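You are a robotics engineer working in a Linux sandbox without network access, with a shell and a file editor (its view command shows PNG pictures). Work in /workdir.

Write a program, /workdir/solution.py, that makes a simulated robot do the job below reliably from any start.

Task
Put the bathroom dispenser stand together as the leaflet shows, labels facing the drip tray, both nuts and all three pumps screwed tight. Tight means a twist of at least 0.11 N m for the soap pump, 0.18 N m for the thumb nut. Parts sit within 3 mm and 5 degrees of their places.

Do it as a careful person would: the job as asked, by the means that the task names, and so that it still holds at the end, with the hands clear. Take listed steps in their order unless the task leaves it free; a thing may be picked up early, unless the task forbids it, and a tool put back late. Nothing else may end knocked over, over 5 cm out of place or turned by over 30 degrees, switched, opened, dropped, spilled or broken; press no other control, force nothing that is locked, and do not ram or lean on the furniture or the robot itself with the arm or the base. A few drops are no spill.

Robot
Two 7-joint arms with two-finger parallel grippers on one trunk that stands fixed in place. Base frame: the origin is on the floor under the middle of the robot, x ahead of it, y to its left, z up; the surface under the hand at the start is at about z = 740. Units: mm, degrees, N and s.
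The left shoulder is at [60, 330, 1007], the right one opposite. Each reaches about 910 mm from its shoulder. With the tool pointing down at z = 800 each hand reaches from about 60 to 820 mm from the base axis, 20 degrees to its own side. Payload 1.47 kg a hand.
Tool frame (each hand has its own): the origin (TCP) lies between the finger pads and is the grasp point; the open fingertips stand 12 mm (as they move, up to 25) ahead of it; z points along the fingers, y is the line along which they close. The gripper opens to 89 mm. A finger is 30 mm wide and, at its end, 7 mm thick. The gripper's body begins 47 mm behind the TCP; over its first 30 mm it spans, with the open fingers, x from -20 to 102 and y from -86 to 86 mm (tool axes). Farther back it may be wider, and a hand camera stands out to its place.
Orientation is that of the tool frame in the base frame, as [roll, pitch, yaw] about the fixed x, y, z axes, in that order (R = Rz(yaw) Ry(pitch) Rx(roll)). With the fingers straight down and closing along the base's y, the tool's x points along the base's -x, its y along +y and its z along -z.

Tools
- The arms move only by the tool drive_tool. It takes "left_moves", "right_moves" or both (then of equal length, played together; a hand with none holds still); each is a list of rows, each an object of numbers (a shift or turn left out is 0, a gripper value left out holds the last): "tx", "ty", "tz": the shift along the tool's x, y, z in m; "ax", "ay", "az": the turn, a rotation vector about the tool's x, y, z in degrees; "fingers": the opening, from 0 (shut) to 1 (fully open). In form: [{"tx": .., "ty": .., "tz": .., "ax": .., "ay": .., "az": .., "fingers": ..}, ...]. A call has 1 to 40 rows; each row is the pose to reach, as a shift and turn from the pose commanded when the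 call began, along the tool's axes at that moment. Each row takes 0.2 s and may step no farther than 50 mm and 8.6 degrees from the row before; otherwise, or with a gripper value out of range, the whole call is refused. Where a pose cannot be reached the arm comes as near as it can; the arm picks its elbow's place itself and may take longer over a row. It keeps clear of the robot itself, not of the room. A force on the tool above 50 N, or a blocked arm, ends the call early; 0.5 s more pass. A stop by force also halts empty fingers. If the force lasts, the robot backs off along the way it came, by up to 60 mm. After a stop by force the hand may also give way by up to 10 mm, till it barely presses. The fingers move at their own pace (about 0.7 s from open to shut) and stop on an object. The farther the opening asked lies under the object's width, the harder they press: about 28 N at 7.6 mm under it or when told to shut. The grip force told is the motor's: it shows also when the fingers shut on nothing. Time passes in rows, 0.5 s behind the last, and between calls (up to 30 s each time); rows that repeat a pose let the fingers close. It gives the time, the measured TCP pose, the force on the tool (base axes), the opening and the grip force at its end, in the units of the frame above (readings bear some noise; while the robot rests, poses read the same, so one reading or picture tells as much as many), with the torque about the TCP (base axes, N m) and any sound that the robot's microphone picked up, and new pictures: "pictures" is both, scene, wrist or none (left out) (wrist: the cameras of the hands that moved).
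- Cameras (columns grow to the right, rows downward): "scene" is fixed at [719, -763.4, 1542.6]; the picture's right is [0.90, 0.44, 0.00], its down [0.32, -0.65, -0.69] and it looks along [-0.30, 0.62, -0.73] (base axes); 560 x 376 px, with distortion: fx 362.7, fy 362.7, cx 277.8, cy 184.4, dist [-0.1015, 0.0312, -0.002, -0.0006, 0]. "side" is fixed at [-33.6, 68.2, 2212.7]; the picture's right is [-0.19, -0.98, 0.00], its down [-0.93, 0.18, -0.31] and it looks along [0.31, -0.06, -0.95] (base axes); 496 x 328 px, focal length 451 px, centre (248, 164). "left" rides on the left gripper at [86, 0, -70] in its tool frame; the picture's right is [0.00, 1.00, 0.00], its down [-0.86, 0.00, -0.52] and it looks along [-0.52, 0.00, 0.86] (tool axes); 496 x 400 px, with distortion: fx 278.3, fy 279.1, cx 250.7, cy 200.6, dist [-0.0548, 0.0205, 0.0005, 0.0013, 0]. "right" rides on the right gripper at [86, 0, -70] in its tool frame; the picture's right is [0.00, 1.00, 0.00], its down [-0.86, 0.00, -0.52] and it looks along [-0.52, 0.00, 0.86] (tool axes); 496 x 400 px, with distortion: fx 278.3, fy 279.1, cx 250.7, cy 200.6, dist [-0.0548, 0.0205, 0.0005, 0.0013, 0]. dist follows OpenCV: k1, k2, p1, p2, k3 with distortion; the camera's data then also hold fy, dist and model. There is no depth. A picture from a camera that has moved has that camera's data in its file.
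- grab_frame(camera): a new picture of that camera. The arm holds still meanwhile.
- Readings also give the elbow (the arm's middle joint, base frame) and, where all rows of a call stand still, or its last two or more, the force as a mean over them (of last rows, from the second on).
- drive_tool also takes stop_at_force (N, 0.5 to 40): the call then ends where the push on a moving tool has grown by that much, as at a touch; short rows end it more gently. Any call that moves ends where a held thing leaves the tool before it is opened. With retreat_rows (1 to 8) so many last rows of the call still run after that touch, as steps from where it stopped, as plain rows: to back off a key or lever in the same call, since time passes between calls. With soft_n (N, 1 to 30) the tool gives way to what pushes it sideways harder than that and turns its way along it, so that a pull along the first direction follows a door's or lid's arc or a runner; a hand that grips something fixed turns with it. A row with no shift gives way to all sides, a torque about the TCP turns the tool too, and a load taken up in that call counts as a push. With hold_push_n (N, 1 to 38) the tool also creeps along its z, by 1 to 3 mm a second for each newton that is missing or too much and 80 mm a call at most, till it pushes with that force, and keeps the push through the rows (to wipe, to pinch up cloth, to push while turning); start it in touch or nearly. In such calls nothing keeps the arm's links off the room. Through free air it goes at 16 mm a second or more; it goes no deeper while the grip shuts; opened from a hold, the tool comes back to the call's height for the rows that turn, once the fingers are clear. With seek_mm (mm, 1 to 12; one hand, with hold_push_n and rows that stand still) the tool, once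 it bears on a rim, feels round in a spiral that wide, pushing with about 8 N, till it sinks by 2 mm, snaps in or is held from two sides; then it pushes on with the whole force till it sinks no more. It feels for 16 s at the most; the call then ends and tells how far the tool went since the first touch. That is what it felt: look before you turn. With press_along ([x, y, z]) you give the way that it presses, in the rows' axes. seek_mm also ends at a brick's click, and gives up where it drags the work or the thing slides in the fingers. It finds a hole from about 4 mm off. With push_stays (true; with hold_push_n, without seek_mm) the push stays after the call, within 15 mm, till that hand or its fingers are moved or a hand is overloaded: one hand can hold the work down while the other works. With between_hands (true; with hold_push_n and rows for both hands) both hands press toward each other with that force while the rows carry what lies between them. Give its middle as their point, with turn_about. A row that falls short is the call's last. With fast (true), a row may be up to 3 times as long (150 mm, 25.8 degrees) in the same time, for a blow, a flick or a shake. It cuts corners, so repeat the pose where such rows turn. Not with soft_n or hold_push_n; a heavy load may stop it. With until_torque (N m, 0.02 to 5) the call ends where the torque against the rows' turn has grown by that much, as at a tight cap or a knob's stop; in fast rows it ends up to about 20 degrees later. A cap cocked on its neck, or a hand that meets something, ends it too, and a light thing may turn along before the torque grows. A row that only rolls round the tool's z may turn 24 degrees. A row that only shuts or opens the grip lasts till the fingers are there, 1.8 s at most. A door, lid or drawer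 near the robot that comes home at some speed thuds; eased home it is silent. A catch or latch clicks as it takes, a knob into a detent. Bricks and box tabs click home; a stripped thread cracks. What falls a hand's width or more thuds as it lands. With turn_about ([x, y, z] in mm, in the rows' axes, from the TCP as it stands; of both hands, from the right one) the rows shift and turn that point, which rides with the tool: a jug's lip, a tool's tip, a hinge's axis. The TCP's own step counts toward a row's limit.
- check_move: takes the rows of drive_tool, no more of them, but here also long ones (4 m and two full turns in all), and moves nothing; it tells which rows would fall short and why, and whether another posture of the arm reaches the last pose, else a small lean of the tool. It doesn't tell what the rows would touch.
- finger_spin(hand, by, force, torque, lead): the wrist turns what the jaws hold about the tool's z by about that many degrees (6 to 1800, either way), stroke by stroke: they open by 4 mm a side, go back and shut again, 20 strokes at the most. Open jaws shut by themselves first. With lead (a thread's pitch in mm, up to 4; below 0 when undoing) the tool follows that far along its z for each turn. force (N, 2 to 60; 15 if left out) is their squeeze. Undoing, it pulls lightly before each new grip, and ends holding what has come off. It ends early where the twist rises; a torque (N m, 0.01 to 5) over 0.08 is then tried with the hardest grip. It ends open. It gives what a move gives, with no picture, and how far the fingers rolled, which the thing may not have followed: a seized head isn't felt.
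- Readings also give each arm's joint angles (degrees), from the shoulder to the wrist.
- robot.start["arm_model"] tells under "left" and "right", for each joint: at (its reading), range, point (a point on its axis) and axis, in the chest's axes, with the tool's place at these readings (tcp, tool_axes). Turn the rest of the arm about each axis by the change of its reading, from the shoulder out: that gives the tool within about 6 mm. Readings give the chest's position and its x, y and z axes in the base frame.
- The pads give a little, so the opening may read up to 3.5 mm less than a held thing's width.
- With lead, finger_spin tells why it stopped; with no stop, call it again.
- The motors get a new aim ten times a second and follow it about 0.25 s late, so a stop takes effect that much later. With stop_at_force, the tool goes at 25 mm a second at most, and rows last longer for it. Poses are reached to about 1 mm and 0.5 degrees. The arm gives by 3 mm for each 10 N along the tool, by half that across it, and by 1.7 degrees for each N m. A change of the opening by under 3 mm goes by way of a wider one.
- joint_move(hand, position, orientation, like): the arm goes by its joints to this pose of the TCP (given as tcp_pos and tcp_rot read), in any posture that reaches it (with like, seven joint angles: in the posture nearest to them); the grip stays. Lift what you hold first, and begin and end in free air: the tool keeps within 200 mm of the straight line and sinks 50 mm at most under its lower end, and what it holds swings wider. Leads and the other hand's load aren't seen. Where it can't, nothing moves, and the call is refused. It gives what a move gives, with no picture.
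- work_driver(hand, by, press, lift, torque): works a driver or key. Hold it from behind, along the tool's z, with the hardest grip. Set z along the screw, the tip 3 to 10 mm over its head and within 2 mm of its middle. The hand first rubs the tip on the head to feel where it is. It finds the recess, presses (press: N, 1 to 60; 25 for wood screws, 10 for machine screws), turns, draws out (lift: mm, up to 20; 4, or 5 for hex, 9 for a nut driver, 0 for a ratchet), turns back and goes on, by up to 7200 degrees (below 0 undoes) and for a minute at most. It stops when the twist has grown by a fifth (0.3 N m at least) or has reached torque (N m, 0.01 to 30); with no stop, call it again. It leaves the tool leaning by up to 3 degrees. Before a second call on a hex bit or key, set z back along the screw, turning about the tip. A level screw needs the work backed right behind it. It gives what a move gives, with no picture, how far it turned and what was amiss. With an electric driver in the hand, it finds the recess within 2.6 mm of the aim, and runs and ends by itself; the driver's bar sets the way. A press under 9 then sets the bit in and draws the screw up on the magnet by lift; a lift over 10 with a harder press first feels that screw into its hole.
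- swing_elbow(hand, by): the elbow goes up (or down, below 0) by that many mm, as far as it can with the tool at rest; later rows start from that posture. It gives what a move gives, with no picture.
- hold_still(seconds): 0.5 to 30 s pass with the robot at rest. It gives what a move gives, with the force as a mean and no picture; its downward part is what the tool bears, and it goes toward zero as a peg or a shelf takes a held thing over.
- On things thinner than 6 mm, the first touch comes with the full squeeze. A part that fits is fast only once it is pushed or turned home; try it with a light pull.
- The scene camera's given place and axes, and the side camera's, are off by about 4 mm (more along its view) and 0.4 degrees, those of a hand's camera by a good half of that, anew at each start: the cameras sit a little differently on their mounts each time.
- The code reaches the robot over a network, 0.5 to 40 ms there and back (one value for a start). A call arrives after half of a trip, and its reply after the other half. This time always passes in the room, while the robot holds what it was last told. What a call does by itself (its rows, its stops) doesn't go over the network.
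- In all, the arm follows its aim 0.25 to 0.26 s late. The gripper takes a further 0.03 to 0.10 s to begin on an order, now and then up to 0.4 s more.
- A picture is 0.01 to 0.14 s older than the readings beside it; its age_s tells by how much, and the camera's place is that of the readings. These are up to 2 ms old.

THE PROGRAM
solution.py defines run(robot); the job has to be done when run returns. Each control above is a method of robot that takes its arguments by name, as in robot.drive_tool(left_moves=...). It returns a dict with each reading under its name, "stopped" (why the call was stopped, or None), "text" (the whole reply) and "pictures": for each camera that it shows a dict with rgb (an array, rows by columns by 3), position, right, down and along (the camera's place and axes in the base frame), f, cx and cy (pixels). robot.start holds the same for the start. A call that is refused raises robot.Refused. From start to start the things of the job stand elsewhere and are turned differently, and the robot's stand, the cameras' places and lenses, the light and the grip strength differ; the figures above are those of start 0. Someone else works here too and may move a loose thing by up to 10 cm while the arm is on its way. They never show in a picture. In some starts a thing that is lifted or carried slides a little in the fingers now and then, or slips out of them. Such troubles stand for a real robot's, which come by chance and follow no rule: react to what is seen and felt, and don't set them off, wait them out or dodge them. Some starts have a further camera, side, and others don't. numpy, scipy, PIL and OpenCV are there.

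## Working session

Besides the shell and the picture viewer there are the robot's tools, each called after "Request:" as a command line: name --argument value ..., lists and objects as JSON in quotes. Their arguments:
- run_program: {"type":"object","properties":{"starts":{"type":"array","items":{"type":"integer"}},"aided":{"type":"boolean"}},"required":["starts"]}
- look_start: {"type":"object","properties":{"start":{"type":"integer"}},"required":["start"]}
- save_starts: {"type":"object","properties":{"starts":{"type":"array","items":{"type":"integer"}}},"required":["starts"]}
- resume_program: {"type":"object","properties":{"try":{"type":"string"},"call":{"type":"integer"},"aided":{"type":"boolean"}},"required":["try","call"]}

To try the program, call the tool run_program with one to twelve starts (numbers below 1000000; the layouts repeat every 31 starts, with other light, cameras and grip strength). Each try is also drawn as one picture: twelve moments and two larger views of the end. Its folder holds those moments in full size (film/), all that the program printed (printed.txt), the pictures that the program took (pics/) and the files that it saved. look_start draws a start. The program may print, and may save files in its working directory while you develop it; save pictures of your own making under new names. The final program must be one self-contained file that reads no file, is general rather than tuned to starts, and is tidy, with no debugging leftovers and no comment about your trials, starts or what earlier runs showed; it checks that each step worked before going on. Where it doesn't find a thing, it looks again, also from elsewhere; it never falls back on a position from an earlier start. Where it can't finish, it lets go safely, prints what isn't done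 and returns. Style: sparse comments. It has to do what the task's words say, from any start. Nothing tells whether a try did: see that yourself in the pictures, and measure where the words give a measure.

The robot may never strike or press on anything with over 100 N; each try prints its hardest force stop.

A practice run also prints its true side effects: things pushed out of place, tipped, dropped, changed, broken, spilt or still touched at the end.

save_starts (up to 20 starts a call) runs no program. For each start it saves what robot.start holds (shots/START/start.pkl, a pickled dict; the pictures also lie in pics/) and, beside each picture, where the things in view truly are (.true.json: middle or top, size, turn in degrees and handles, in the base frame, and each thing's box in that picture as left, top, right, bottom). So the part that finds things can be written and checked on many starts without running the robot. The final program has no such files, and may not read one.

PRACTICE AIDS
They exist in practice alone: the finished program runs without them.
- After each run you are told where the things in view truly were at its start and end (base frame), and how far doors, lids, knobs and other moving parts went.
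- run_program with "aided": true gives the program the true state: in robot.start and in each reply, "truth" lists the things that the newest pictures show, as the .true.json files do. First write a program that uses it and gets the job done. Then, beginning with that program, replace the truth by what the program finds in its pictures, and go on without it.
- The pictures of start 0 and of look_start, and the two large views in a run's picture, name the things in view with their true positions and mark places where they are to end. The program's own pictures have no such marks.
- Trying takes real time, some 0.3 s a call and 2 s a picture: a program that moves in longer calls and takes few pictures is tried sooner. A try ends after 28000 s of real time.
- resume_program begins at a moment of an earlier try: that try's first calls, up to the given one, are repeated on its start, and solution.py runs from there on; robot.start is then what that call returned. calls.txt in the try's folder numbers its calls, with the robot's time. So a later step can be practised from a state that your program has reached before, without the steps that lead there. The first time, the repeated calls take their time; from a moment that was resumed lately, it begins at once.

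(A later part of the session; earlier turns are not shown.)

```bash
cd /workdir && ls && ls runs src tools && wc -l src/*.py && cat tools/bd.sh
```

```text
__pycache__
old
pics
runs
shots
solution.py
src
start0
tools
view
runs:
004_start0
006_start0
007_start1
007_start10
007_start15
007_start2
007_start4
007_start8
008_start29
009_start29
010_start29
011_start29
012_start29
013_start29
014_start29
015_start29
016_start29
017_start29
018_start1
018_start10
018_start12
018_start15
018_start18
018_start2
018_start20
018_start22
018_start25
018_start30
018_start4
018_start8
019_start30
020_start12
020_start30
021_start22
022_start22
023_start0
023_start13
023_start29
023_start3
024_start0
024_start13
024_start29
025_start34
025_start37
025_start44
025_start60
026_start34

src:
e1.py
e10.py
e11.py
e12.py
e13.py
e14.py
e2.py
e3.py
e4.py
e5.py
e6.py
e7.py
e8.py
e9.py
p1_geometry.py
p2_parts.py
p3_fit.py
p4_arm.py
p5_room.py
p6_cell.py
p7_job.py
x_base.py
x_debug.py
x_lab.py

tools:
ba.py
bd.sh
bx.sh
det.py
dev.py
geo.py
last.sh
lay.py
lg.sh
mock.py
mont.py
opt.py
ov.py
show.py
snaps.py
    25 src/e1.py
    26 src/e10.py
    22 src/e11.py
    18 src/e12.py
    18 src/e13.py
    17 src/e14.py
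    38 src/e2.py
    10 src/e3.py
    36 src/e4.py
    31 src/e5.py
    21 src/e6.py
    11 src/e7.py
    17 src/e8.py
    26 src/e9.py
   301 src/p1_geometry.py
   124 src/p2_parts.py
   335 src/p3_fit.py
   214 src/p4_arm.py
   337 src/p5_room.py
   222 src/p6_cell.py
   381 src/p7_job.py
    77 src/x_base.py
    82 src/x_debug.py
    72 src/x_lab.py
  2461 total
#!/bin/bash
cd /workdir; cat src/p[0-9]*.py src/x_debug.py > solution.py; python3 -m py_compile solution.py
```

```bash
cd /workdir && cat src/p1_geometry.py src/p2_parts.py
```

```text
"""Assembles the bathroom dispenser stand. Units: mm, degrees, N; poses are 4 x 4 matrices."""
import collections
import contextlib
import copy
import functools
import itertools

import cv2
import numpy as np
from scipy import ndimage
from scipy.spatial.transform import Rotation

TABLE = 740.0
OPEN = 89.0
UP = np.array([0.0, 0.0, 1.0])


class Trouble(Exception):
    """A step did not work."""


# ---------------------------------------------------------------- poses

def norm(v):
    v = np.asarray(v)
    return np.sqrt(np.einsum("...i,...i", v, v))


def unit(v):
    v = np.asarray(v, float)
    return v / np.maximum(norm(v), 1e-9)[..., None]


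def frame(axes=np.eye(3), origin=(0, 0, 0)):
    pose = np.eye(4)
    pose[:3, :3], pose[:3, 3] = axes, origin
    return pose


def shift(x=0, y=0, z=0):
    return frame(origin=(x, y, z))


def turn(x=0, y=0, z=0):
    return frame(Rotation.from_rotvec([x, y, z], degrees=True).as_matrix())


def upright(x, y, yaw=0, z=TABLE):
    return shift(x, y, z) @ turn(z=yaw)


def inverse(pose):
    return frame(pose[:3, :3].T, -pose[:3, :3].T @ pose[:3, 3])


def apply(pose, points):
    return np.asarray(points, float) @ pose[:3, :3].T + pose[:3, 3]


def rotation_between(a, b):
    return Rotation.from_matrix(b[:3, :3] @ a[:3, :3].T).as_rotvec(degrees=True)


def yaw_of(pose):
    return np.degrees(np.arctan2(pose[1, 0], pose[0, 0]))


def angle_between(a, b):
    return np.degrees(np.arccos(np.clip(unit(a) @ unit(b), -1, 1)))


def nudged(pose, twist):
    """The pose shifted, and turned about its own origin, in base axes."""
    return frame(turn(*twist[3:])[:3, :3] @ pose[:3, :3], pose[:3, 3] + twist[:3])


def ramp(values, low, high):
    return np.clip((values - low) / (high - low), 0, 1)


def blend(a, b, part):
    return nudged(a, part * np.r_[b[:3, 3] - a[:3, 3], rotation_between(a, b)])


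def aimed(z, x):
    """Axes with this z, and with x as near to the given one as can be."""
    z = unit(z)
    y = unit(np.cross(z, x))
    return np.c_[np.cross(y, z), y, z]


def lattice(*axes):
    return np.array(list(itertools.product(*axes)), float)


# ---------------------------------------------------------------- solids
# An outline is a set of rows: point, normal of the plane through eye and edge, tone.
# The tone is -1 where the inside is darker than the outside, 1 where lighter, else 0.

NO_EDGES = np.zeros((0, 7))


def edge_rows(points, tangents, outward, eye, tone):
    normals = unit(np.cross(points - eye, tangents))
    normals *= np.where(np.sum(normals * outward, -1) < 0, -1, 1)[:, None]
    return np.c_[points, normals, np.full(len(points), tone)]


def line_rows(a, b, outward, eye, tone, gap):
    count = max(1, int(norm(b - a) / gap))
    parts = (np.arange(count)[:, None] + 0.5) / count
    return edge_rows(a + parts * (b - a), b - a, outward, eye, tone)


def circle(count):
    angles = np.arange(count) * 2 * np.pi / count
    return np.c_[np.cos(angles), np.sin(angles), np.zeros(count)]


class Box:
    def __init__(self, x, y, z, tone=0, fillet=0, edges=True):
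        spans = np.array([s if np.ndim(s) else (-s, s) for s in (x, y, z)], float)
        self.mid, self.half = spans.mean(1), np.ptp(spans, axis=1) / 2
        self.tone, self.fillet, self.edges = tone, fillet, edges
        self.corners = self.mid + self.half * lattice(*[(-1, 1)] * 3)

    def distance(self, points):
        d = np.abs(points - self.mid) - self.half
        return norm(np.maximum(d, 0)) + np.minimum(d.max(-1), 0)

    def entry(self, eye, rays):
        """The multiple of each ray at which it enters; infinite where it misses."""
        half = self.half - min(0.4 + 0.6 * self.fillet, 0.8 * self.half.min())
        a, b = (self.mid - half - eye) / rays, (self.mid + half - eye) / rays
        enter = np.maximum(np.minimum(a, b).max(1), 0)
        return np.where(enter < np.maximum(a, b).min(1), enter, np.inf)

    def outline(self, eye, gap):
        rows, core, axes = [NO_EDGES], self.half - self.fillet, np.eye(3)
        for k, si, sj in itertools.product(range(3 * self.edges), (-1, 1), (-1, 1)):
            ni, nj = si * axes[k - 1], sj * axes[k - 2]
            mid, along = self.mid + (ni + nj) * core, axes[k] * core
            facing = sum(n @ (eye - mid) > 0 for n in (ni, nj))
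            if facing == 1 or facing == 2 and not self.fillet:
                new = line_rows(mid - along, mid + along, ni + nj, eye, self.tone * (facing == 1), gap)
                new[:, :3] += self.fillet * new[:, 3:6]
                rows.append(new)
        return np.vstack(rows)

    def skin(self, gap):
        points = lattice(*[np.linspace(-h, h, int(2 * h / gap) + 2) for h in self.half])
        return self.mid + points[np.isclose(np.abs(points), self.half).any(1)]


class Cylinder:
    def __init__(self, radius, z, x=0, y=0, tone=0, edges=True):
        self.radius, self.mid, self.half = radius, np.array([x, y, np.mean(z)]), np.ptp(z) / 2
        self.tone, self.edges = tone, edges
        self.corners = np.vstack([self.mid + radius * circle(16) + s * self.half * UP for s in (-1, 1)])

    def distance(self, points):
        p = points - self.mid
        r, z = norm(p[..., :2]) - self.radius, np.abs(p[..., 2]) - self.half
        return np.hypot(np.maximum(r, 0), np.maximum(z, 0)) + np.minimum(np.maximum(r, z), 0)

    def entry(self, eye, rays):
        o = eye - self.mid
        a, b = np.sum(rays[:, :2] ** 2, 1), rays[:, :2] @ o[:2]
        root = np.sqrt(np.maximum(b * b - a * (o[:2] @ o[:2] - (self.radius - 0.4) ** 2), 0))
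        caps = (np.array([[-1], [1]]) * (self.half - 0.4) - o[2]) / rays[:, 2]
        enter = np.maximum(np.maximum((-b - root) / a, caps.min(0)), 0)
        return np.where(enter < np.minimum((-b + root) / a, caps.max(0)), enter, np.inf)

    def outline(self, eye, gap):
        rows, o = [NO_EDGES], eye - self.mid
        if not self.edges:
            return NO_EDGES
        ring = circle(max(10, int(6.3 * self.radius / gap)))
        for s in (-1, 1):
            points = self.mid + self.radius * ring + s * self.half * UP
            side, cap = ring @ o > self.radius, s * o[2] > self.half
            new = edge_rows(points, np.cross(UP, ring), ring + s * UP, eye, self.tone)
            rows.append(new[(side != cap) | (cap and not self.tone)])
            if norm(o[:2]) > self.radius:
                a = np.arctan2(o[1], o[0]) + s * np.arccos(self.radius / norm(o[:2]))
                out = np.array([np.cos(a), np.sin(a), 0])
                mid = self.mid + self.radius * out
                rows.append(line_rows(mid - self.half * UP, mid + self.half * UP, out, eye, self.tone, gap))
        return np.vstack(rows)

    def skin(self, gap):
        ring = circle(max(4, int(6.3 * self.radius / gap) + 1)) * self.radius
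        levels = np.linspace(-self.half, self.half, int(2 * self.half / gap) + 2)
        return np.vstack([self.mid + ring + z * UP for z in levels])


class Ring:
    """A round edge on a face that looks up."""

    def __init__(self, radius, z, x=0, y=0, tone=0):
        self.radius, self.mid, self.tone = radius, np.array([x, y, z]), tone

    def outline(self, eye, gap):
        if eye[2] < self.mid[2]:
            return NO_EDGES
        ring = circle(max(10, int(6.3 * self.radius / gap)))
        return edge_rows(self.mid + self.radius * ring, np.cross(UP, ring), ring, eye, self.tone)


class Patch:
    """A rectangular edge on a face; it shows from the side that u x v points to."""

    def __init__(self, mid, u, v, tone=0):
        self.mid, self.u, self.v = (np.array(a, float) for a in (mid, u, v))
        self.tone = tone

    def outline(self, eye, gap):
        if unit(np.cross(self.u, self.v)) @ unit(eye - self.mid) < 0.2:
            return NO_EDGES
        sides = [(s * a, b) for a, b in ((self.u, self.v), (self.v, self.u)) for s in (-1, 1)]
        return np.vstack([line_rows(self.mid + a - b, self.mid + a + b, a, eye, self.tone, gap) for a, b in sides])


class Line:
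    def __init__(self, a, b, outward, tone=0):
        self.a, self.b, self.outward = (np.array(v, float) for v in (a, b, outward))
        self.tone = tone

    def outline(self, eye, gap):
        return line_rows(self.a, self.b, self.outward, eye, self.tone, gap)


class Thing:
    """Solids give its bulk, marks its further edges, rests the ways in which it can lie on a table.

    Probes are pairs of a shade and the points that show it; holds are where fingers can take it.
    It moves along with its base, which is a hand or the stand; the stand's riders add to its outline.
    """
    name, colour, solids, marks, probes, holds = "", None, [], [], [], []
    rests, set_downs, mistaken_for, period, loose, sure = [np.eye(4)], [np.eye(4)], [], 180, True, 0.3

    def __init__(self, pose=None):
        self.base, self.local, self.riders, self.views = None, pose, [], []
        corners = np.vstack([s.corners for s in self.solids])
        self.bounds = Box(*np.c_[corners.min(0), corners.max(0)])

    @property
    def pose(self):
        if self.base is None:
            return self.local
        return None if self.base.pose is None else self.base.pose @ self.local

    @pose.setter
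    def pose(self, pose):
        self.local = pose if self.base is None else inverse(self.base.pose) @ pose

    def attach(self, base):
        pose, self.base = self.pose, base
        self.pose = pose

    @property
    def fitted(self):
        return isinstance(self.base, Thing)

    @property
    def middle(self):
        return apply(self.pose, self.bounds.mid)

    @property
    def corners(self):
        return apply(self.pose, np.vstack([s.corners for s in self.solids]))

    def distance(self, points, within=np.inf):
        local = apply(inverse(self.pose), points)
        d = self.bounds.distance(local)
        near = d < within
        if near.any():
            d[near] = np.min([s.distance(local[near]) for s in self.solids], 0)
        return d

    def entry(self, eye, rays):
        eye, rays = apply(inverse(self.pose), eye), rays @ self.pose[:3, :3] + 1e-9
        enter = self.bounds.entry(eye, rays)
        met = np.isfinite(enter)
        if met.any():
            enter[met] = np.min([s.entry(eye, rays[met]) for s in self.solids], 0)
        return enter

    def hides(self, eye, points):
        return self.entry(eye, points - eye) < 1

    def outline(self, eye, gap):
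        pose = self.pose
        rows = np.vstack([part.outline(apply(inverse(pose), eye), gap) for part in self.solids + self.marks])
        rows = np.c_[apply(pose, rows[:, :3]), rows[:, 3:6] @ pose[:3, :3].T, rows[:, 6]]
        return np.vstack([rows] + [rider.outline(eye, gap) for rider in self.riders])

    @classmethod
    @functools.cache
    def skin(cls, gap):
        return np.vstack([s.skin(gap) for s in cls.solids])


# ---------------------------------------------------------------- the things
# Each stands on its own z = 0. On the stand, x runs from the first bottle to the last
# and -y points to the tray. A bottle's label and a pump's spout also look along -y.
# A hold is: a point between the pads, the way they close, the width, how far past it the tips may go, and a cost.

PLATE, ROW, TRAY_ROW, POST_TOP, STUD_TOP, BOTTLE_TOP, BAR_TOP = 12.0, 22.0, -31.0, 108.0, 126.0, 117.0, 6.0
SOCKETS, POSTS = (-70.0, 0.0, 70.0), (-126.0, 126.0)


class Stand(Thing):
    name, colour, period, mistaken_for, loose = "stand", "steel", 360, [turn(z=180)], False
    solids = ([Box(142, 55, (0, PLATE), fillet=4.5), Box(95, (TRAY_ROW - 21, TRAY_ROW + 21), (PLATE, 15), edges=False)]
              + [Box((x - 26.5, x + 26.5), (ROW - 26.5, ROW + 26.5), (PLATE, 33), edges=False) for x in SOCKETS]
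              + [Cylinder(6.9, (PLATE, POST_TOP), x, ROW) for x in POSTS]
              + [Cylinder(3.1, (POST_TOP, STUD_TOP), x, ROW) for x in POSTS])
    marks = ([Patch((0, TRAY_ROW, 14), (93.2, 0, 0), (0, 19.4, 0))]
             + [Patch((x, ROW, 33.2), (24.7, 0, 0), (0, 24.7, 0)) for x in SOCKETS])
    probes = [("steel", lattice((-95, -45, -25, 25, 45, 95), (5, 22, 39), (30,))),
              ("steel", lattice(SOCKETS, (ROW - 25, ROW + 25), (30,))),
              ("steel", np.r_[lattice((-120, -60, 0, 60, 120), (-53,), (10,)), lattice((-141, 141), (-30, 30), (10,))]),
              ("plain", np.r_[lattice((-120, 120), (-25,), (10,)), lattice((-155, 155), (-30,), (0,)),
                              lattice((-100, -30, 30, 100), (-70, 72), (0,))])]


class Bottle(Thing):
    period, mistaken_for, rests = 90, [turn(z=30), turn(z=-30)], [np.eye(4), shift(0, 50, 21.6) @ turn(x=90)]
    solids = [Box(21.6, 21.6, (0, 94.7), fillet=3), Cylinder(10.7, (94.7, BOTTLE_TOP))]
    marks = [Ring(7.6, BOTTLE_TOP, tone=-1)]
    holds = [((0, 0, z), way, 43.5, (14, 6), cost) for z, cost in ((76, 0), (55, 1)) for way in np.eye(3)[:2]]

    def __init__(self, name="bottle", colour="cream", pose=None):
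        super().__init__(pose)
        self.name, self.colour, self.label_found = name, colour, False
        self.probes = [(colour, 16 * circle(8) + 90 * UP), (colour, np.r_[14 * circle(4) + 12 * UP, 14 * circle(4) + 50 * UP])]
        if colour == "cream":
            self.probes += [("white", 15 * circle(8) + 92 * UP), ("not cream", 42 * circle(8) + 92 * UP)]


class Bar(Thing):
    name, colour, rests = "lock bar", "brass", [shift(z=14), np.eye(4)]
    solids = [Box(140, 19, (0, BAR_TOP), fillet=0.1)]
    marks = [Ring(12.2, BAR_TOP, x) for x in SOCKETS] + [Ring(4.3, BAR_TOP, x) for x in POSTS]
    probes = [("brass", lattice((-135, -105, -35, 35, 105, 135), (-14, 14), (5,))),
              ("plain", lattice((-152, 152), (-12, 12), (0,)))]
    mistaken_for = [shift(x) for x in (-12, 12)]
    holds = [((x, 0, 3), (0, 1, 0), 38, (4, 2), abs(x) / 30) for x in (0, -35, 35)]


class Tray(Thing):
    name, colour = "drip tray", "dark"
    solids = [Box(90, 17, (0, 16), tone=-1, fillet=5)]
    marks = [Patch((0, 0, 16), (88, 0, 0), (0, 14.5, 0), -1)]
    probes = [("dark", lattice(np.linspace(-84, 84, 8), (-12, 12), (10,)))]
    mistaken_for = [shift(x) for x in (-20, -10, 10, 20)]
    holds = [((x, 0, 13), (0, 1, 0), 34, (5, 3), abs(x) / 40) for x in (0, -25, 25, -50, 50)]


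class Nut(Thing):
    name, colour, period, sure = "thumb nut", "dark", 1, 0.45
    solids = [Cylinder(13, (3.7, 17.4)), Cylinder(7, (0, 3.7), edges=False)]
    probes = [("dark", 9 * circle(8) + 15 * UP), ("light", 22 * circle(8) + 10 * UP)]
    holds = [((0, 0, 10.5), way, 26.3, (6, 3, -1), 0) for way in circle(24)[:12]]


class Pump(Thing):
    name, colour, period, sure = "soap pump", "dark", 360, 0.4
    rests = ([shift(z=z) @ turn(x=tilt) @ shift(z=-70) for z, tilt in ((15.5, 102), (16, 90), (18, 76), (28, 102))]
             + [turn(x=15), shift(z=100) @ turn(x=180)])
    solids = [Cylinder(15.7, (62.2, 78), tone=-1), Cylinder(11.4, (87, 100.2), tone=-1),
              Cylinder(4, (78, 87), edges=False), Cylinder(2.2, (0.6, 62.2), tone=1),
              Box(3.1, (-34, -9), (93.2, 99.4), tone=-1, fillet=2.9)]
    probes = [("dark", np.r_[11 * circle(4) + 70 * UP, 6 * circle(4) + 93 * UP]),
              ("tube", lattice((0,), (0,), (6, 14, 22, 30, 38, 46)))]
    set_downs = [rests[0] @ turn(z=78), rests[0] @ turn(z=-78)]
    holds = [((0, 0, z), way, *more) for way in circle(24)[:12] for z, *more in (
        (70, 31.6, (8, 4, 1), 0), (75, 31.6, (8, 4), 0.5), (93.5, 22.8, (5, 1), 3), (45, 4.4, (6,), 5), (15, 4.4, (6,), 6))]


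class Holder(Thing):
    name, colour, loose = "pump holder", "wood", False
    solids = [Box(115, 35, (0, 12)), Box(115, 22, (62, 78)), Box((-115, -103), 22, (12, 62)), Box((103, 115), 22, (12, 62))]
    marks = [Ring(3, 78, x, tone=-1) for x in (-75, 0, 75)]
    probes = [("wood", lattice(np.linspace(-110, 110, 5), (-17, 17), (75,))),
              ("wood", lattice((-105, 0, 105), (-28, 28), (10,)))]


class Rest(Thing):
    name, colour, loose = "bar rest", "wood", False
    solids = [Box(84, 8, (0, 6), edges=False)] + [Box((x - 6, x + 6), 30, (0, 14), edges=False) for x in (-90, 90)]


class Leaflet(Thing):
    name, colour, loose, period = "leaflet", "white", False, 360
    rests = [shift(z=5) @ turn(x=60)]
    solids = [Box(210, (-4, 297), (-150, 0), edges=False)]
    marks = [Patch((0, 148.5, 0), (210, 0, 0), (0, 148.5, 0), 1)]
    probes = [("white", lattice(np.linspace(-195, 195, 8), (12, 35), (0,))),
              ("white", lattice((-200, 200), (80, 140, 200, 280), (0,))),
              ("steel", lattice((-150, -50, 50, 150), (50, 65, 165, 180), (0,))),
              ("plain", lattice(np.linspace(-195, 195, 8), (-14,), (12,)))]


def finger_reach(opening):
    """How far the fingertips stand ahead of the TCP."""
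    return np.sqrt(55 ** 2 - (opening / 2 - 9) ** 2) - 30


def finger_hulls(opening):
    tip, y = finger_reach(opening), opening / 2
    hulls = [lattice((-16, 15), (y - 0.5, y + 6.5), (tip - 45, tip - 0.5)),
             lattice((-9, 9), (y, y + 13), (tip - 45, tip - 12)),
             np.vstack([lattice((-17, 17), (y, y + 19), (tip - 38, tip - 52)),
                        lattice((-17, 17), (8, 54 + 0.38 * opening), (-45,))])]
    return [hull * [1, side, 1] for hull in hulls for side in (-1, 1)]


class ShutFingers(Thing):
    solids = [Box(1, 1, 1, edges=False)]
    marks = [line for s in (-1, 1) for line in (
        Line((15, 2 * s, 22.8), (15, 5.4 * s, 22.8), UP, -1), Line((15, 6.1 * s, 22), (15, 6.1 * s, 12), (0, s, 0), -1),
        Line((8.6, 8 * s, 11.8), (8.6, 12 * s, 11.8), UP, -1),
        Line((8.6, 12.8 * s, 11), (8.6, 12.8 * s, -3), (0, s, 0), -1))]
```

```bash
cd /workdir && cat src/p3_fit.py
```

```text
# ---------------------------------------------------------------- pictures

CAMERA = frame(aimed((-0.517, 0, 0.856), (0, 1, 0)), (85.6, 0, -70.4))


class View:
    """A picture without distortion. Its camera's mount error is shared, and is refined in place."""

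    def __init__(self, picture, mount, tool=None, opening=0, table_from=440):
        self.focal = np.array([picture["f"], picture.get("fy", picture["f"])])
        self.centre = np.array([picture["cx"], picture["cy"]])
        rgb = np.asarray(picture["rgb"])
        self.size = np.array(rgb.shape[1::-1])
        matrix = np.vstack([np.c_[np.diag(self.focal), self.centre], UP])
        maps = cv2.initUndistortRectifyMap(matrix, np.array(picture.get("dist", np.zeros(5)), float), None,
                                           matrix, tuple(self.size), cv2.CV_32FC1)
        straight = cv2.remap(rgb.astype(np.float32), *maps, cv2.INTER_CUBIC, borderMode=cv2.BORDER_REPLICATE)
        self.smooth = cv2.GaussianBlur(np.maximum(straight, 0), (0, 0), 0.6)
        place = picture["position"] if tool is None else apply(tool, CAMERA[:3, 3])
        self.given = frame(aimed(picture["along"], picture["right"]), place)
        self.mount, self.tool, self.table_from = mount, tool, table_from
        self.free = np.zeros(rgb.shape[:2], np.float32)
        self.free[3:-3, 3:-3] = 1
        if tool is not None:
            for hull in finger_hulls(opening):
                self.paint(self.free, apply(tool, hull), 0, grow=3)

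    @property
    def pose(self):
        return self.given @ shift(*self.mount[:3]) @ turn(*self.mount[3:])

    @property
    def eye(self):
        return self.pose[:3, 3]

    def project(self, points):
        local = apply(inverse(self.pose), points)
        return local[..., :2] / np.maximum(local[..., 2:], 5) * self.focal + self.centre

    def rays(self, pixels):
        flat = (np.asarray(pixels, float) - self.centre) / self.focal
        return unit(np.concatenate([flat, np.ones_like(flat[..., :1])], -1)) @ self.pose[:3, :3].T

    def paint(self, image, corners, value, grow=0):
        hull = cv2.convexHull(np.round(self.project(corners) * 8).astype(np.int32))
        cv2.fillConvexPoly(image, hull, value, shift=3)
        if grow:
            cv2.polylines(image, [hull], True, value, 2 * grow, shift=3)

    def tones(self):
        """Logarithms of the colours, with the table's as zero."""
        def terms(pixels):
            u, v = np.moveaxis(pixels / self.size * 2 - 1, -1, 0)
            return np.stack([1 + 0 * u, u, v, u * u, u * v, v * v], -1)

        logs = np.log(self.smooth + 2)
        pixels = self.project(lattice(np.arange(self.table_from, 1000, 6), np.arange(-550, 550, 6), (TABLE,)))
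        pixels = pixels[sample(self.free, pixels) > 0.5]
        if len(pixels) < 300:
            return logs - np.median(logs, (0, 1))
        values, basis = sample(logs, pixels), terms(pixels)
        light = np.vstack([np.median(values, 0), np.zeros((5, 3))])
        for width in (0.2, 0.12, 0.08):
            miss = values - basis @ light
            weighted = basis.T * np.exp(-(miss.mean(1) / width) ** 2 - (np.ptp(miss, axis=1) / 0.05) ** 2)
            stiff = np.diag([1e-6] + [0.004 * len(pixels)] * 5)
            light = np.linalg.solve(weighted @ basis + stiff, weighted @ values)
        return logs - terms(np.dstack(np.meshgrid(*map(np.arange, self.size)))) @ light

    def shades(self):
        red, green, blue = np.moveaxis(self.tones().astype(np.float32), -1, 0)
        light, chroma = (red + green + blue) / 3, np.hypot(red - green, green - blue)
        hue, vivid = np.degrees(np.arctan2(green - blue, red - green)), ramp(chroma, 0.12, 0.22)
        dark = ramp(light, -0.35, -0.65) * ramp(chroma, 0.35, 0.22)
        sharp = cv2.GaussianBlur(np.abs(light - cv2.GaussianBlur(light, (0, 0), 2)), (0, 0), 1.5)
        ridge = light - cv2.morphologyEx(light, cv2.MORPH_OPEN, cv2.getStructuringElement(cv2.MORPH_ELLIPSE, (11, 11)))
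        grey = 1 - cv2.dilate(np.maximum(vivid, cv2.blur(ramp(light, -0.8, -1.1), (5, 5))), np.ones((5, 5)))
        shades = {name: vivid * ramp(np.abs(hue - middle), width + 5, width - 3) for name, middle, width in
                  (("green", 140, 30), ("brown", 30, 19), ("wood", 53, 10), ("brass", 76, 13))}
        shades.update(dark=dark, light=1 - dark, white=ramp(light, 0.05, 0.25) * (1 - vivid),
                      cream=ramp(cv2.blur(red - blue, (3, 3)), 0.01, 0.05) * (1 - vivid),
                      steel=ramp(sharp, 0.015, 0.06) * grey,
                      plain=ramp(sharp, 0.05, 0.015) * (1 - vivid) * ramp(np.abs(light), 0.6, 0.25),
                      tube=cv2.dilate(ramp(ridge, 0.06, 0.22) * ramp(light, -0.7, -0.1), np.ones((2, 2))))
        shades["not cream"] = 1 - shades["cream"] * shades["white"]
        return shades

    def depths(self, things):
        """How far from the eye the nearest of these things is, at each pixel."""
        pixels = np.dstack(np.meshgrid(*(np.arange(1, size, 3) for size in self.size)))
        rays = self.rays(pixels).reshape(-1, 3)
        depths = np.min([np.full(len(rays), 9999)] + [thing.entry(self.eye, rays) for thing in things], 0)
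        return cv2.resize(depths.reshape(pixels.shape[:2]).astype(np.float32), tuple(self.size),
                          interpolation=cv2.INTER_NEAREST)

    def sees(self, points, blockers):
        seen = sample(self.free, self.project(points)) > 0.9
        for thing in blockers:
            if seen.any():
                seen[seen] = ~thing.hides(self.eye, points[seen])
        return seen


def sample(image, pixels):
    shape = pixels.shape[:-1]
    flat = pixels.reshape(-1, 2).astype(np.float32)
    padded = np.pad(flat, ((0, 256 - len(flat) % 256), (0, 0))).reshape(-1, 256, 2)
    values = cv2.remap(image, padded, None, cv2.INTER_LINEAR).reshape(-1, *image.shape[2:])
    return values[:len(flat)].reshape(shape + image.shape[2:])


class EdgeMatch:
    """The steps in brightness or colour that lie across a thing's visible edges in one view."""

    def __init__(self, thing, view, blockers, reach, own=False):
        pose = view.pose
        eye = pose[:3, 3]
        rows = thing.outline(eye, max(1.5, 4 * norm(thing.middle - eye) / view.focal[0]))
        if own:
            rows = rows[~thing.hides(eye, rows[:, :3])]
        else:
            rows = rows[view.sees(rows[:, :3], [thing] + [b for b in blockers if b is not thing])]
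        self.points, normals, tones = rows[:, :3], rows[:, 3:6], rows[:, 6:]
        local, local_normals = apply(inverse(pose), self.points), normals @ pose[:3, :3]
        across = unit(local_normals[:, :2])
        scale = (view.focal[0] / local[:, 2] / norm(local_normals[:, :2]))[:, None]
        lever = np.radians(np.cross(self.points - thing.pose[:3, 3], normals))
        self.by_pose = scale * np.c_[normals, lever]
        self.by_mount = -scale * np.c_[local_normals, np.radians(np.cross(local, local_normals))]

        pitch = 0.7
        steps = np.arange(-reach - 2, reach + 2.01, pitch)
        pixels = view.project(self.points)[:, None] + steps[:, None] * across[:, None]
        along = across[:, None, ::-1] * [1, -1]
        profile = np.mean([sample(view.smooth, pixels + k * along) for k in (-1.2, 0, 1.2)], 0)
        slope = (profile[:, 2:] - profile[:, :-2]) / (2 * pitch) / (profile.mean(1, keepdims=True) + 30)
        size = norm(slope) / np.sqrt(3) * (tones * slope.sum(-1) <= 0)
        before, at, after = size[:, :-2], size[:, 1:-1], size[:, 2:]
        peak = (at > before) & (at >= after)
        if not own:
            peak &= sample(view.free, pixels[:, 2:-2]) > 0.5
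        self.offsets = steps[2:-2] + pitch * 0.5 * (before - after) / np.minimum(before - 2 * at + after, -1e-9) * peak
        self.strength = peak * at ** 2 / (at ** 2 + 0.04 ** 2)

    def support(self, width=1.0):
        return np.max(self.strength * np.exp(-0.5 * (self.offsets / width) ** 2), 1, initial=0)

    def pull(self, moved, width):
        misses = self.offsets - moved[:, None]
        weights = self.strength * np.exp(-0.5 * (misses / width) ** 2)
        total = weights.sum(1)
        return (weights * self.offsets).sum(1) / (total + 1e-9), total / (total + 0.15)


def freedom(shifts, turns, axes=np.eye(3)):
    """How far a pose may be off along and about these axes, as a basis of twists."""
    return np.kron(np.eye(2), axes) * np.r_[shifts, turns]


FLAT = freedom((20, 20, 0), (0, 0, 15))
TUMBLED = freedom((10, 10, 6), (10, 10, 10))
MOUNT_SPREAD = np.array([2.0, 2.0, 2.0, 0.2, 0.2, 0.2])


def fit(thing, views, blockers, basis=FLAT, widths=(4, 2, 1)):
    """Moves the thing till its edges meet those in the views; gives the part of them that is borne out."""
    total = np.zeros(basis.shape[1])
    for width in widths:
        matches = [EdgeMatch(thing, view, blockers, 2.5 * width) for view in views]
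        step = np.zeros_like(total)
        for _ in range(8):
            normal, right = np.eye(len(step)), -total
            for match in matches:
                jacobian = match.by_pose @ basis
                target, weight = match.pull(jacobian @ step, width)
                weighted = jacobian.T * weight / (1 + width) ** 2
                normal, right = normal + weighted @ jacobian, right + weighted @ target
            step = np.linalg.solve(normal, right)
        thing.pose, total = nudged(thing.pose, basis @ step), total + step
    return edge_support(thing, views, blockers)


def best_fit(thing, variants, *fitting):
    results = []
    for variant in variants:
        thing.pose = variant
        results.append((fit(thing, *fitting), thing.pose))
    support, thing.pose = max(results, key=lambda result: result[0])
    return support


def edge_support(thing, views, blockers):
    support = np.concatenate([EdgeMatch(thing, view, blockers, 2).support() for view in views])
    return support.sum() / (len(support) + 5)


def calibrate(things, views, blockers, fingers=(), widths=(2, 1.2, 0.8, 0.8)):
    """Refines the cameras' mounts together with the poses of things that stand on the table."""
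    mounts = list({id(view.mount): view.mount for view in views}.values())
    count = 6 * (len(things) + len(mounts))
    slot = {id(item): slice(6 * i, 6 * i + 6) for i, item in enumerate(list(things) + mounts)}
    for width in widths:
        pairs = [(t, v, EdgeMatch(t, v, blockers, 2.5 * width)) for t in things for v in views]
        pairs += [(None, v, EdgeMatch(ShutFingers(v.tool), v, (), 4 * width, own=True)) for v in fingers]
        step = np.zeros(count)
        for _ in range(8):
            normal, right = np.eye(count), np.zeros(count)
            for mount in mounts:
                right[slot[id(mount)]] = -mount / MOUNT_SPREAD
            for thing, view, match in pairs:
                jacobian = np.zeros((len(match.points), count))
                jacobian[:, slot[id(view.mount)]] = match.by_mount * MOUNT_SPREAD
                if thing:
                    jacobian[:, slot[id(thing)]] = match.by_pose @ FLAT
                target, weight = match.pull(jacobian @ step, width if thing else 1.5 * width)
                weighted = jacobian.T * weight / (1 + width) ** 2
                normal, right = normal + weighted @ jacobian, right + weighted @ target
            step = np.linalg.solve(normal, right)
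        for thing in things:
            thing.pose = nudged(thing.pose, FLAT @ step[slot[id(thing)]])
        for mount in mounts:
            mount += MOUNT_SPREAD * step[slot[id(mount)]]


def shade_support(thing, views, blockers):
    """How well the views show the thing's shades where it is thought to be."""
    others, result = [b for b in blockers if b is not thing], 1.0
    for shade, points in thing.probes:
        points = apply(thing.pose, points)
        values = np.concatenate([sample(v.shades[shade], v.project(points))[v.sees(points, others)] for v in views])
        result *= (values.sum() + 0.3) / (len(values) + 1)
    return result ** (1 / len(thing.probes))


def likely_poses(thing, views, known, region, count):
    """The resting poses within the region that best meet the thing's probes."""
    step = 3 if thing.bounds.half.max() < 60 else 5
    margin = int(norm(thing.bounds.half) / step) * 2 + 12
    xs, ys = (np.arange(low - margin * step, high + margin * step, step) for low, high in region)
    grid = np.stack(np.meshgrid(xs, ys, 0, indexing="ij"), -1)[:, :, 0]
    usable = [view.free.copy() for view in views]
    for view, mask in zip(views, usable):
        for other in known:
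            if other.colour in (thing.colour, "white") or (other.colour, thing.colour) == ("wood", "brown"):
                for solid in other.solids:
                    view.paint(mask, apply(other.pose, solid.corners), 0, grow=1)

    depths = [view.depths(known) for view in views]

    @functools.cache
    def layer(shade, level):
        total, weight, points = 0.1, 0.3, grid + (TABLE + 5 * level) * UP
        for view, mask, depth in zip(views, usable, depths):
            pixels = view.project(points).astype(np.float32)
            seen = cv2.remap(mask if shade == thing.colour else view.free, pixels, None, cv2.INTER_NEAREST)
            seen *= cv2.remap(depth, pixels, None, cv2.INTER_NEAREST) > norm(points - view.eye) - 10
            total = total + seen * cv2.remap(view.shades[shade], pixels, None, cv2.INTER_LINEAR)
            weight = weight + seen
        return total / weight

    def strip(image, i, j):
        return image[margin + i:len(xs) - margin + i, margin + j:len(ys) - margin + j]

    poses, best, which = [], 0, 0
    for rest in thing.rests:
        period = thing.period if rest[2, 2] > 0.99 else 360
        for yaw in np.arange(0, period, 15 if isinstance(thing, Bottle) else 5):
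            poses.append(turn(z=yaw) @ rest)
            score = 1
            for shade, points in thing.probes:
                cells = np.round(apply(poses[-1], points) / [step, step, 5]).astype(int).tolist()
                score = score * sum(strip(layer(shade, k), i, j) for i, j, k in cells) / len(cells)
            best, which = np.maximum(best, score), np.where(score > best, len(poses) - 1, which)
    peaks = np.argwhere((best == ndimage.maximum_filter(best, 7)) & (best > 0.25 ** len(thing.probes)))
    peaks = sorted(map(tuple, peaks), key=lambda cell: -best[cell])[:count]
    return [shift(*(strip(grid, 0, 0)[cell] + TABLE * UP)) @ poses[which[cell]] for cell in peaks]


def spout_turns(pump, views, blockers):
    """The two turns of a pump about its axis that put the spout on something dark."""
    poses = [pump.pose @ turn(z=roll) for roll in range(0, 360, 15)]
    tips = np.array([apply(pose, lattice((0,), (-22, -28, -32), (95,))) for pose in poses])
    dark = sum(sample(view.shades["dark"] * view.free, view.project(tips)).sum(1) for view in views)
    room = [tips[..., 2] - TABLE] + [other.distance(tips) for other in blockers if other is not pump]
    dark = (dark + 0.1) * (np.min(room, (0, 2)) > -3)
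    dark = dark * (dark >= ndimage.maximum_filter1d(dark, 5, mode="wrap"))
    return [poses[i] for i in np.argsort(-dark)[:2]]


def settle(thing, views, blockers):
    """Fits the thing from where it roughly is; gives how well edges and shades bear the result out."""
    if isinstance(thing, Pump):
        variants, basis = spout_turns(thing, views, blockers), TUMBLED
    else:
        variants = [thing.pose] + [thing.pose @ move for move in thing.mistaken_for if thing.pose[2, 2] > 0.9]
        basis = FLAT
    support = best_fit(thing, variants, views, blockers, basis, (6, 3, 1.5, 1))
    return support * np.sqrt(shade_support(thing, views, blockers))


def search(thing, views, known, region, count=5):
    """Puts the thing where the views show it best; gives how sure that is."""
    results = [(0, None)]
    for pose in likely_poses(thing, views, known, region, count):
        thing.pose = pose
        showing = [view for view in views if view.sees(thing.corners, ()).any()]
        if showing:
            score = settle(thing, showing, known + thing.riders)
            core = apply(thing.pose, [solid.mid for solid in thing.solids[:2]])
            if all(other.distance(core).min() > -1 for other in known):
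                results.append((score, thing.pose))
    score, thing.pose = max(results, key=lambda result: result[0])
    return score


def find_label(bottle, blockers):
    """Turns the bottle's frame so that -y is the labelled face; else gives the faces that are still in doubt."""
    others, contrasts = [b for b in blockers if b is not bottle], np.full(4, np.nan)
    faces = np.array([bottle.pose @ turn(z=90 * side) for side in range(4)])
    blank_heights = (85, 87, 89) if bottle.fitted else (10, 16, 22)
    for side, face in enumerate(faces):
        label, blank = (apply(face, lattice((-8, 0, 8), (-21.8,), z)) for z in ((40, 48, 62, 70), blank_heights))
        best = 0.22
        for view in bottle.views:
            facing = unit(label.mean(0) - view.eye) @ face[:3, 1]
            seen = [points[view.sees(points, others)] for points in (label, blank)]
            if facing > best and min(map(len, seen)) > 3:
                inner, outer = (np.median(np.log(sample(view.smooth, view.project(p)) + 2).mean(1)) for p in seen)
                contrasts[side], best = (outer - inner) * (1 if bottle.colour == "cream" else -1), facing
    likely = contrasts > 0.6 if np.any(contrasts > 0.6) else ~(contrasts < 0.4)
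    if likely.sum() == 1:
        bottle.pose, bottle.label_found = faces[likely][0], True
    return -faces[likely if likely.any() else ~likely, :3, 1]
```

```bash
cd /workdir && cat src/p4_arm.py
```

```text
# ---------------------------------------------------------------- arms

FELL_SHORT = "the hand fell short"


def about(axis, point, angles):
    """Poses that turn about a line, one for each angle."""
    poses = np.tile(np.eye(4), (len(angles), 1, 1))
    poses[:, :3, :3] = Rotation.from_rotvec(np.outer(angles, axis), degrees=True).as_matrix()
    poses[:, :3, 3] = point - poses[:, :3, :3] @ point
    return poses


def signed_angle(a, b, axis):
    return np.degrees(np.arctan2(np.sum(np.cross(a, b) * axis, -1), np.sum(a * b, -1)))


class Chain:
    """An arm's kinematics. Its postures keep the elbow up, in the plane of shoulder and wrist."""

    def __init__(self, model, chest):
        self.limits = np.array(model["range"], float)
        self.axes, self.points = unit(model["axis"]) @ chest[:3, :3].T, apply(chest, model["point"])
        self.tool = chest @ frame(aimed(model["tool_axes"][2], model["tool_axes"][0]), model["tcp"])
        links = self.links(-np.array([model["at"]]))[0]
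        self.axes = np.einsum("kij,kj->ki", links[:, :3, :3], self.axes)
        self.points = np.einsum("kij,kj->ki", links[:, :3, :3], self.points) + links[:, :3, 3]
        self.tool, self.shoulder = links[6] @ self.tool, self.points[1]

    def links(self, joints):
        steps = [about(*joint) for joint in zip(self.axes, self.points, np.transpose(joints))]
        return np.stack(list(itertools.accumulate(steps, np.matmul)), 1)

    def forward(self, joints):
        return self.links(joints)[:, 6] @ self.tool

    def reaching(self, wrist):
        """Azimuth, upper arm's rise and forearm's rise that bring the wrist here, and the reach left over."""
        upper, fore = (d[0] + 1j * d[2] for d in (self.points[3] - self.shoulder, self.points[5] - self.points[3]))
        d = wrist - self.shoulder
        span = norm(d[..., :2]) + 1j * d[..., 2]
        cosine = (abs(upper) ** 2 + abs(span) ** 2 - abs(fore) ** 2) / (2 * abs(upper) * abs(span))
        elbow = abs(upper) * np.exp(1j * (np.angle(span) + np.arccos(np.clip(cosine, -1, 1))))
        spare = abs(upper) + abs(fore) - abs(span)
        return np.arctan2(d[..., 1], d[..., 0]), np.angle(elbow / upper), np.angle((span - elbow) / fore), spare

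    def solve(self, poses, near=None, spare=6):
        """Joint angles for each pose; NaN where it is out of reach."""
        def wrist(moves):
            point = moves[..., :3, :3] @ self.points[5] + moves[..., :3, 3]
            azimuth, upper, fore, left = self.reaching(point)
            rise = fore + np.arctan2(self.axes[4, 2], self.axes[4, 0])
            forearm = np.stack([np.cos(rise) * np.cos(azimuth), np.cos(rise) * np.sin(azimuth), np.sin(rise)], -1)
            return azimuth, upper, fore, left, forearm, moves[..., :3, :3] @ self.axes[5]

        moves = np.reshape(poses, (-1, 4, 4)) @ inverse(self.tool)
        rolls = np.linspace(*self.limits[6] + [4, -4], 58)
        *_, forearm, hinge = wrist(moves[:, None] @ about(self.axes[6], self.points[6], -rolls))
        skew = np.sum(forearm * hinge, -1)
        rows, cols = np.nonzero(skew[:, :-1] * skew[:, 1:] < 0)
        result = np.full((len(moves), 7), np.nan)
        if not len(rows):
            return result
        roll = rolls[cols] + (rolls[1] - rolls[0]) * skew[rows, cols] / (skew[rows, cols] - skew[rows, cols + 1])
        azimuth, upper, fore, left, forearm, hinge = wrist(moves[rows] @ about(self.axes[6], self.points[6], -roll))
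        level = np.c_[-np.sin(azimuth), np.cos(azimuth), 0 * azimuth] * self.axes[5, 1]
        ahead = moves[rows, :3, :3] @ self.axes[6]
        joints = np.c_[np.degrees(azimuth) * self.axes[0, 2], -np.degrees(upper) * self.axes[1, 1], 0 * roll,
                       np.degrees(upper - fore) * self.axes[3, 1], signed_angle(level, hinge, forearm),
                       signed_angle(forearm * (self.axes[4] @ self.axes[6]), ahead, hinge), roll]
        joints[:, 3] = (joints[:, 3] + 90) % 360 - 90
        good = (left > spare) & np.all((joints > self.limits[:, 0] + 4) & (joints < self.limits[:, 1] - 4), 1)
        if near is None:
            cost = np.abs(joints[:, 4])
        else:
            cost = np.abs(joints - np.broadcast_to(near, result.shape)[rows]).max(1)
        order = np.argsort(-cost[good])
        result[rows[good][order]] = joints[good][order]
        return result


class Arm:
    """One arm's readings and moves. Its aim is the pose last commanded."""

    def __init__(self, robot, state, side):
        self.robot, self.state, self.side = robot, state, side
        self.outward = 1 if side == "left" else -1
        chest = frame(np.transpose(state["chest axes"]), state["chest position"])
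        self.chain = Chain(state["arm_model"][side], chest)
        self.mount, self.aim, self.asked = np.zeros(6), self.pose, self.opening

    def reading(self, name):
        return np.array(self.state[f"{self.side}_{name}"], float)

    @property
    def pose(self):
        return frame(Rotation.from_euler("xyz", self.reading("tcp_rot"), degrees=True).as_matrix(),
                     self.reading("tcp_pos"))

    @property
    def joints(self):
        return self.reading("joint angles")

    @property
    def posture(self):
        """The joint angles that the chain gives for the aim."""
        joints = self.chain.solve(self.aim, self.joints, spare=0)[0]
        return joints if np.abs(joints - self.joints).max() < 90 else self.joints

    @property
    def opening(self):
        return float(self.reading("grip_width"))

    @property
    def wound(self):
        """The last joint's angle, counted clockwise as seen from behind the hand."""
        return self.joints[6] * np.sign(self.chain.axes[6] @ self.chain.tool[:3, 2])

    def call(self, name, **arguments):
        try:
            reply = getattr(self.robot, name)(**arguments)
        except self.robot.Refused as refusal:
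            raise Trouble(f"the {self.side} arm refused {name}: {refusal}") from refusal
        self.state.update(reply)
        return reply

    def look(self, table_from):
        picture = self.call("grab_frame", camera=self.side)["pictures"][self.side]
        return View(picture, self.mount, self.pose, self.opening, table_from)

    def send(self, twists, **options):
        rows = [dict(zip(("tx", "ty", "tz", "ax", "ay", "az"), (twist / np.repeat([1000, 1], 3)).tolist()),
                     fingers=float(np.clip(self.asked / OPEN, 0, 1))) for twist in np.array(twists, float)]
        return self.call("drive_tool", **{f"{self.side}_moves": rows}, **options)["stopped"]

    @property
    def lag(self):
        """How far the hand is from its aim, beyond what the force on it explains."""
        return norm((self.aim - self.pose)[:3, 3]) - 0.3 * norm(self.reading("ft_force"))

    def drive(self, twists, **options):
        """Sends rows of shift and turn from the aim; gives the reason if it was stopped."""
        stopped = self.send(twists, **options)
        self.aim = self.aim @ shift(*twists[-1][:3]) @ turn(*twists[-1][3:])
        if not stopped and "hold_push_n" not in options and self.lag > 4:
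            stopped = self.send([np.zeros(6)])
        if not stopped and "hold_push_n" not in options:
            stopped = FELL_SHORT if self.lag > 15 or norm(rotation_between(self.aim, self.pose)) > 8 else None
        if stopped or "hold_push_n" in options or self.lag > 4:
            self.aim = self.pose
        return stopped

    def follow(self, poses, **options):
        for first in range(0, len(poses), 40):
            steps = [inverse(self.aim) @ pose for pose in poses[first:first + 40]]
            stopped = self.drive([np.r_[step[:3, 3], rotation_between(np.eye(4), step)] for step in steps], **options)
            if stopped:
                return stopped
        return None

    def line(self, goal, step=25, **options):
        far, angle = norm(goal[:3, 3] - self.aim[:3, 3]), norm(rotation_between(self.aim, goal))
        count = int(max(far / step, angle / min(8, step))) + 1
        return self.follow([blend(self.aim, goal, (i + 1) / count) for i in range(count)], **options)

    def slide(self, way, **options):
        return self.line(shift(*way) @ self.aim, **options)

    def line_up(self, goal, within=0.6, angle=0.4, **options):
        """Corrects what the readings show to be left of the way to the goal. Small moves overshoot."""
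        for attempt in range(5):
            offset, askew = (goal - self.pose)[:3, 3], rotation_between(self.pose, goal)
            askew *= norm(askew) > angle and attempt < 2
            if norm(offset * [1, 1, 0.3]) < within and not askew.any():
                break
            offset *= np.interp(norm(offset), (1.5, 3), (0.7, 1))
            stopped = self.line(nudged(self.aim, np.r_[offset, askew]), **options)
            if stopped or norm(self.reading("ft_force")[:2]) > 4:
                return stopped
        return None

    def raise_elbow(self):
        if abs(self.joints[2]) > 35:
            self.call("swing_elbow", hand=self.side, by=300)

    def travel(self, path, room):
        """Drives the tool along the poses that these postures give, slowly where there is little room."""
        poses = self.chain.forward(path)
        turns = Rotation.from_matrix(poses[1:, :3, :3] @ np.swapaxes(poses[:-1, :3, :3], 1, 2)).magnitude()
        rows = np.max([norm(np.diff(poses[:, :3, 3], axis=0)) / 47, np.degrees(turns) / 8.1,
                       np.abs(np.diff(path, axis=0)).max(1) / 11], 0)
        room = ndimage.minimum_filter1d(np.r_[10, room[1:-1], 10], 7)
        done = np.r_[0, np.cumsum(rows * np.interp(room[1:], (8, 30), (2.2, 1)) + 1e-6)]
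        marks = np.linspace(0, done[-1], int(done[-1]) + 2)[1:]
        return self.follow(self.chain.forward(np.transpose([np.interp(marks, done, angles) for angles in path.T])))

    def roll(self, angle, step=23.5, **options):
        count = int(abs(angle) / step) + 1
        return self.drive([(0, 0, 0, 0, 0, angle * (i + 1) / count) for i in range(count)], **options)

    def grip(self, opening):
        self.asked = opening
        self.drive([np.zeros(6)])
        return self.opening

    def jump(self, joints):
        goal = self.chain.forward(joints[None])[0]
        angles = Rotation.from_matrix(goal[:3, :3]).as_euler("xyz", degrees=True)
        stopped = self.call("joint_move", hand=self.side, position=goal[:3, 3].tolist(),
                            orientation=angles.tolist(), like=joints.tolist())["stopped"]
        self.aim = self.pose if stopped else goal
        return stopped
```

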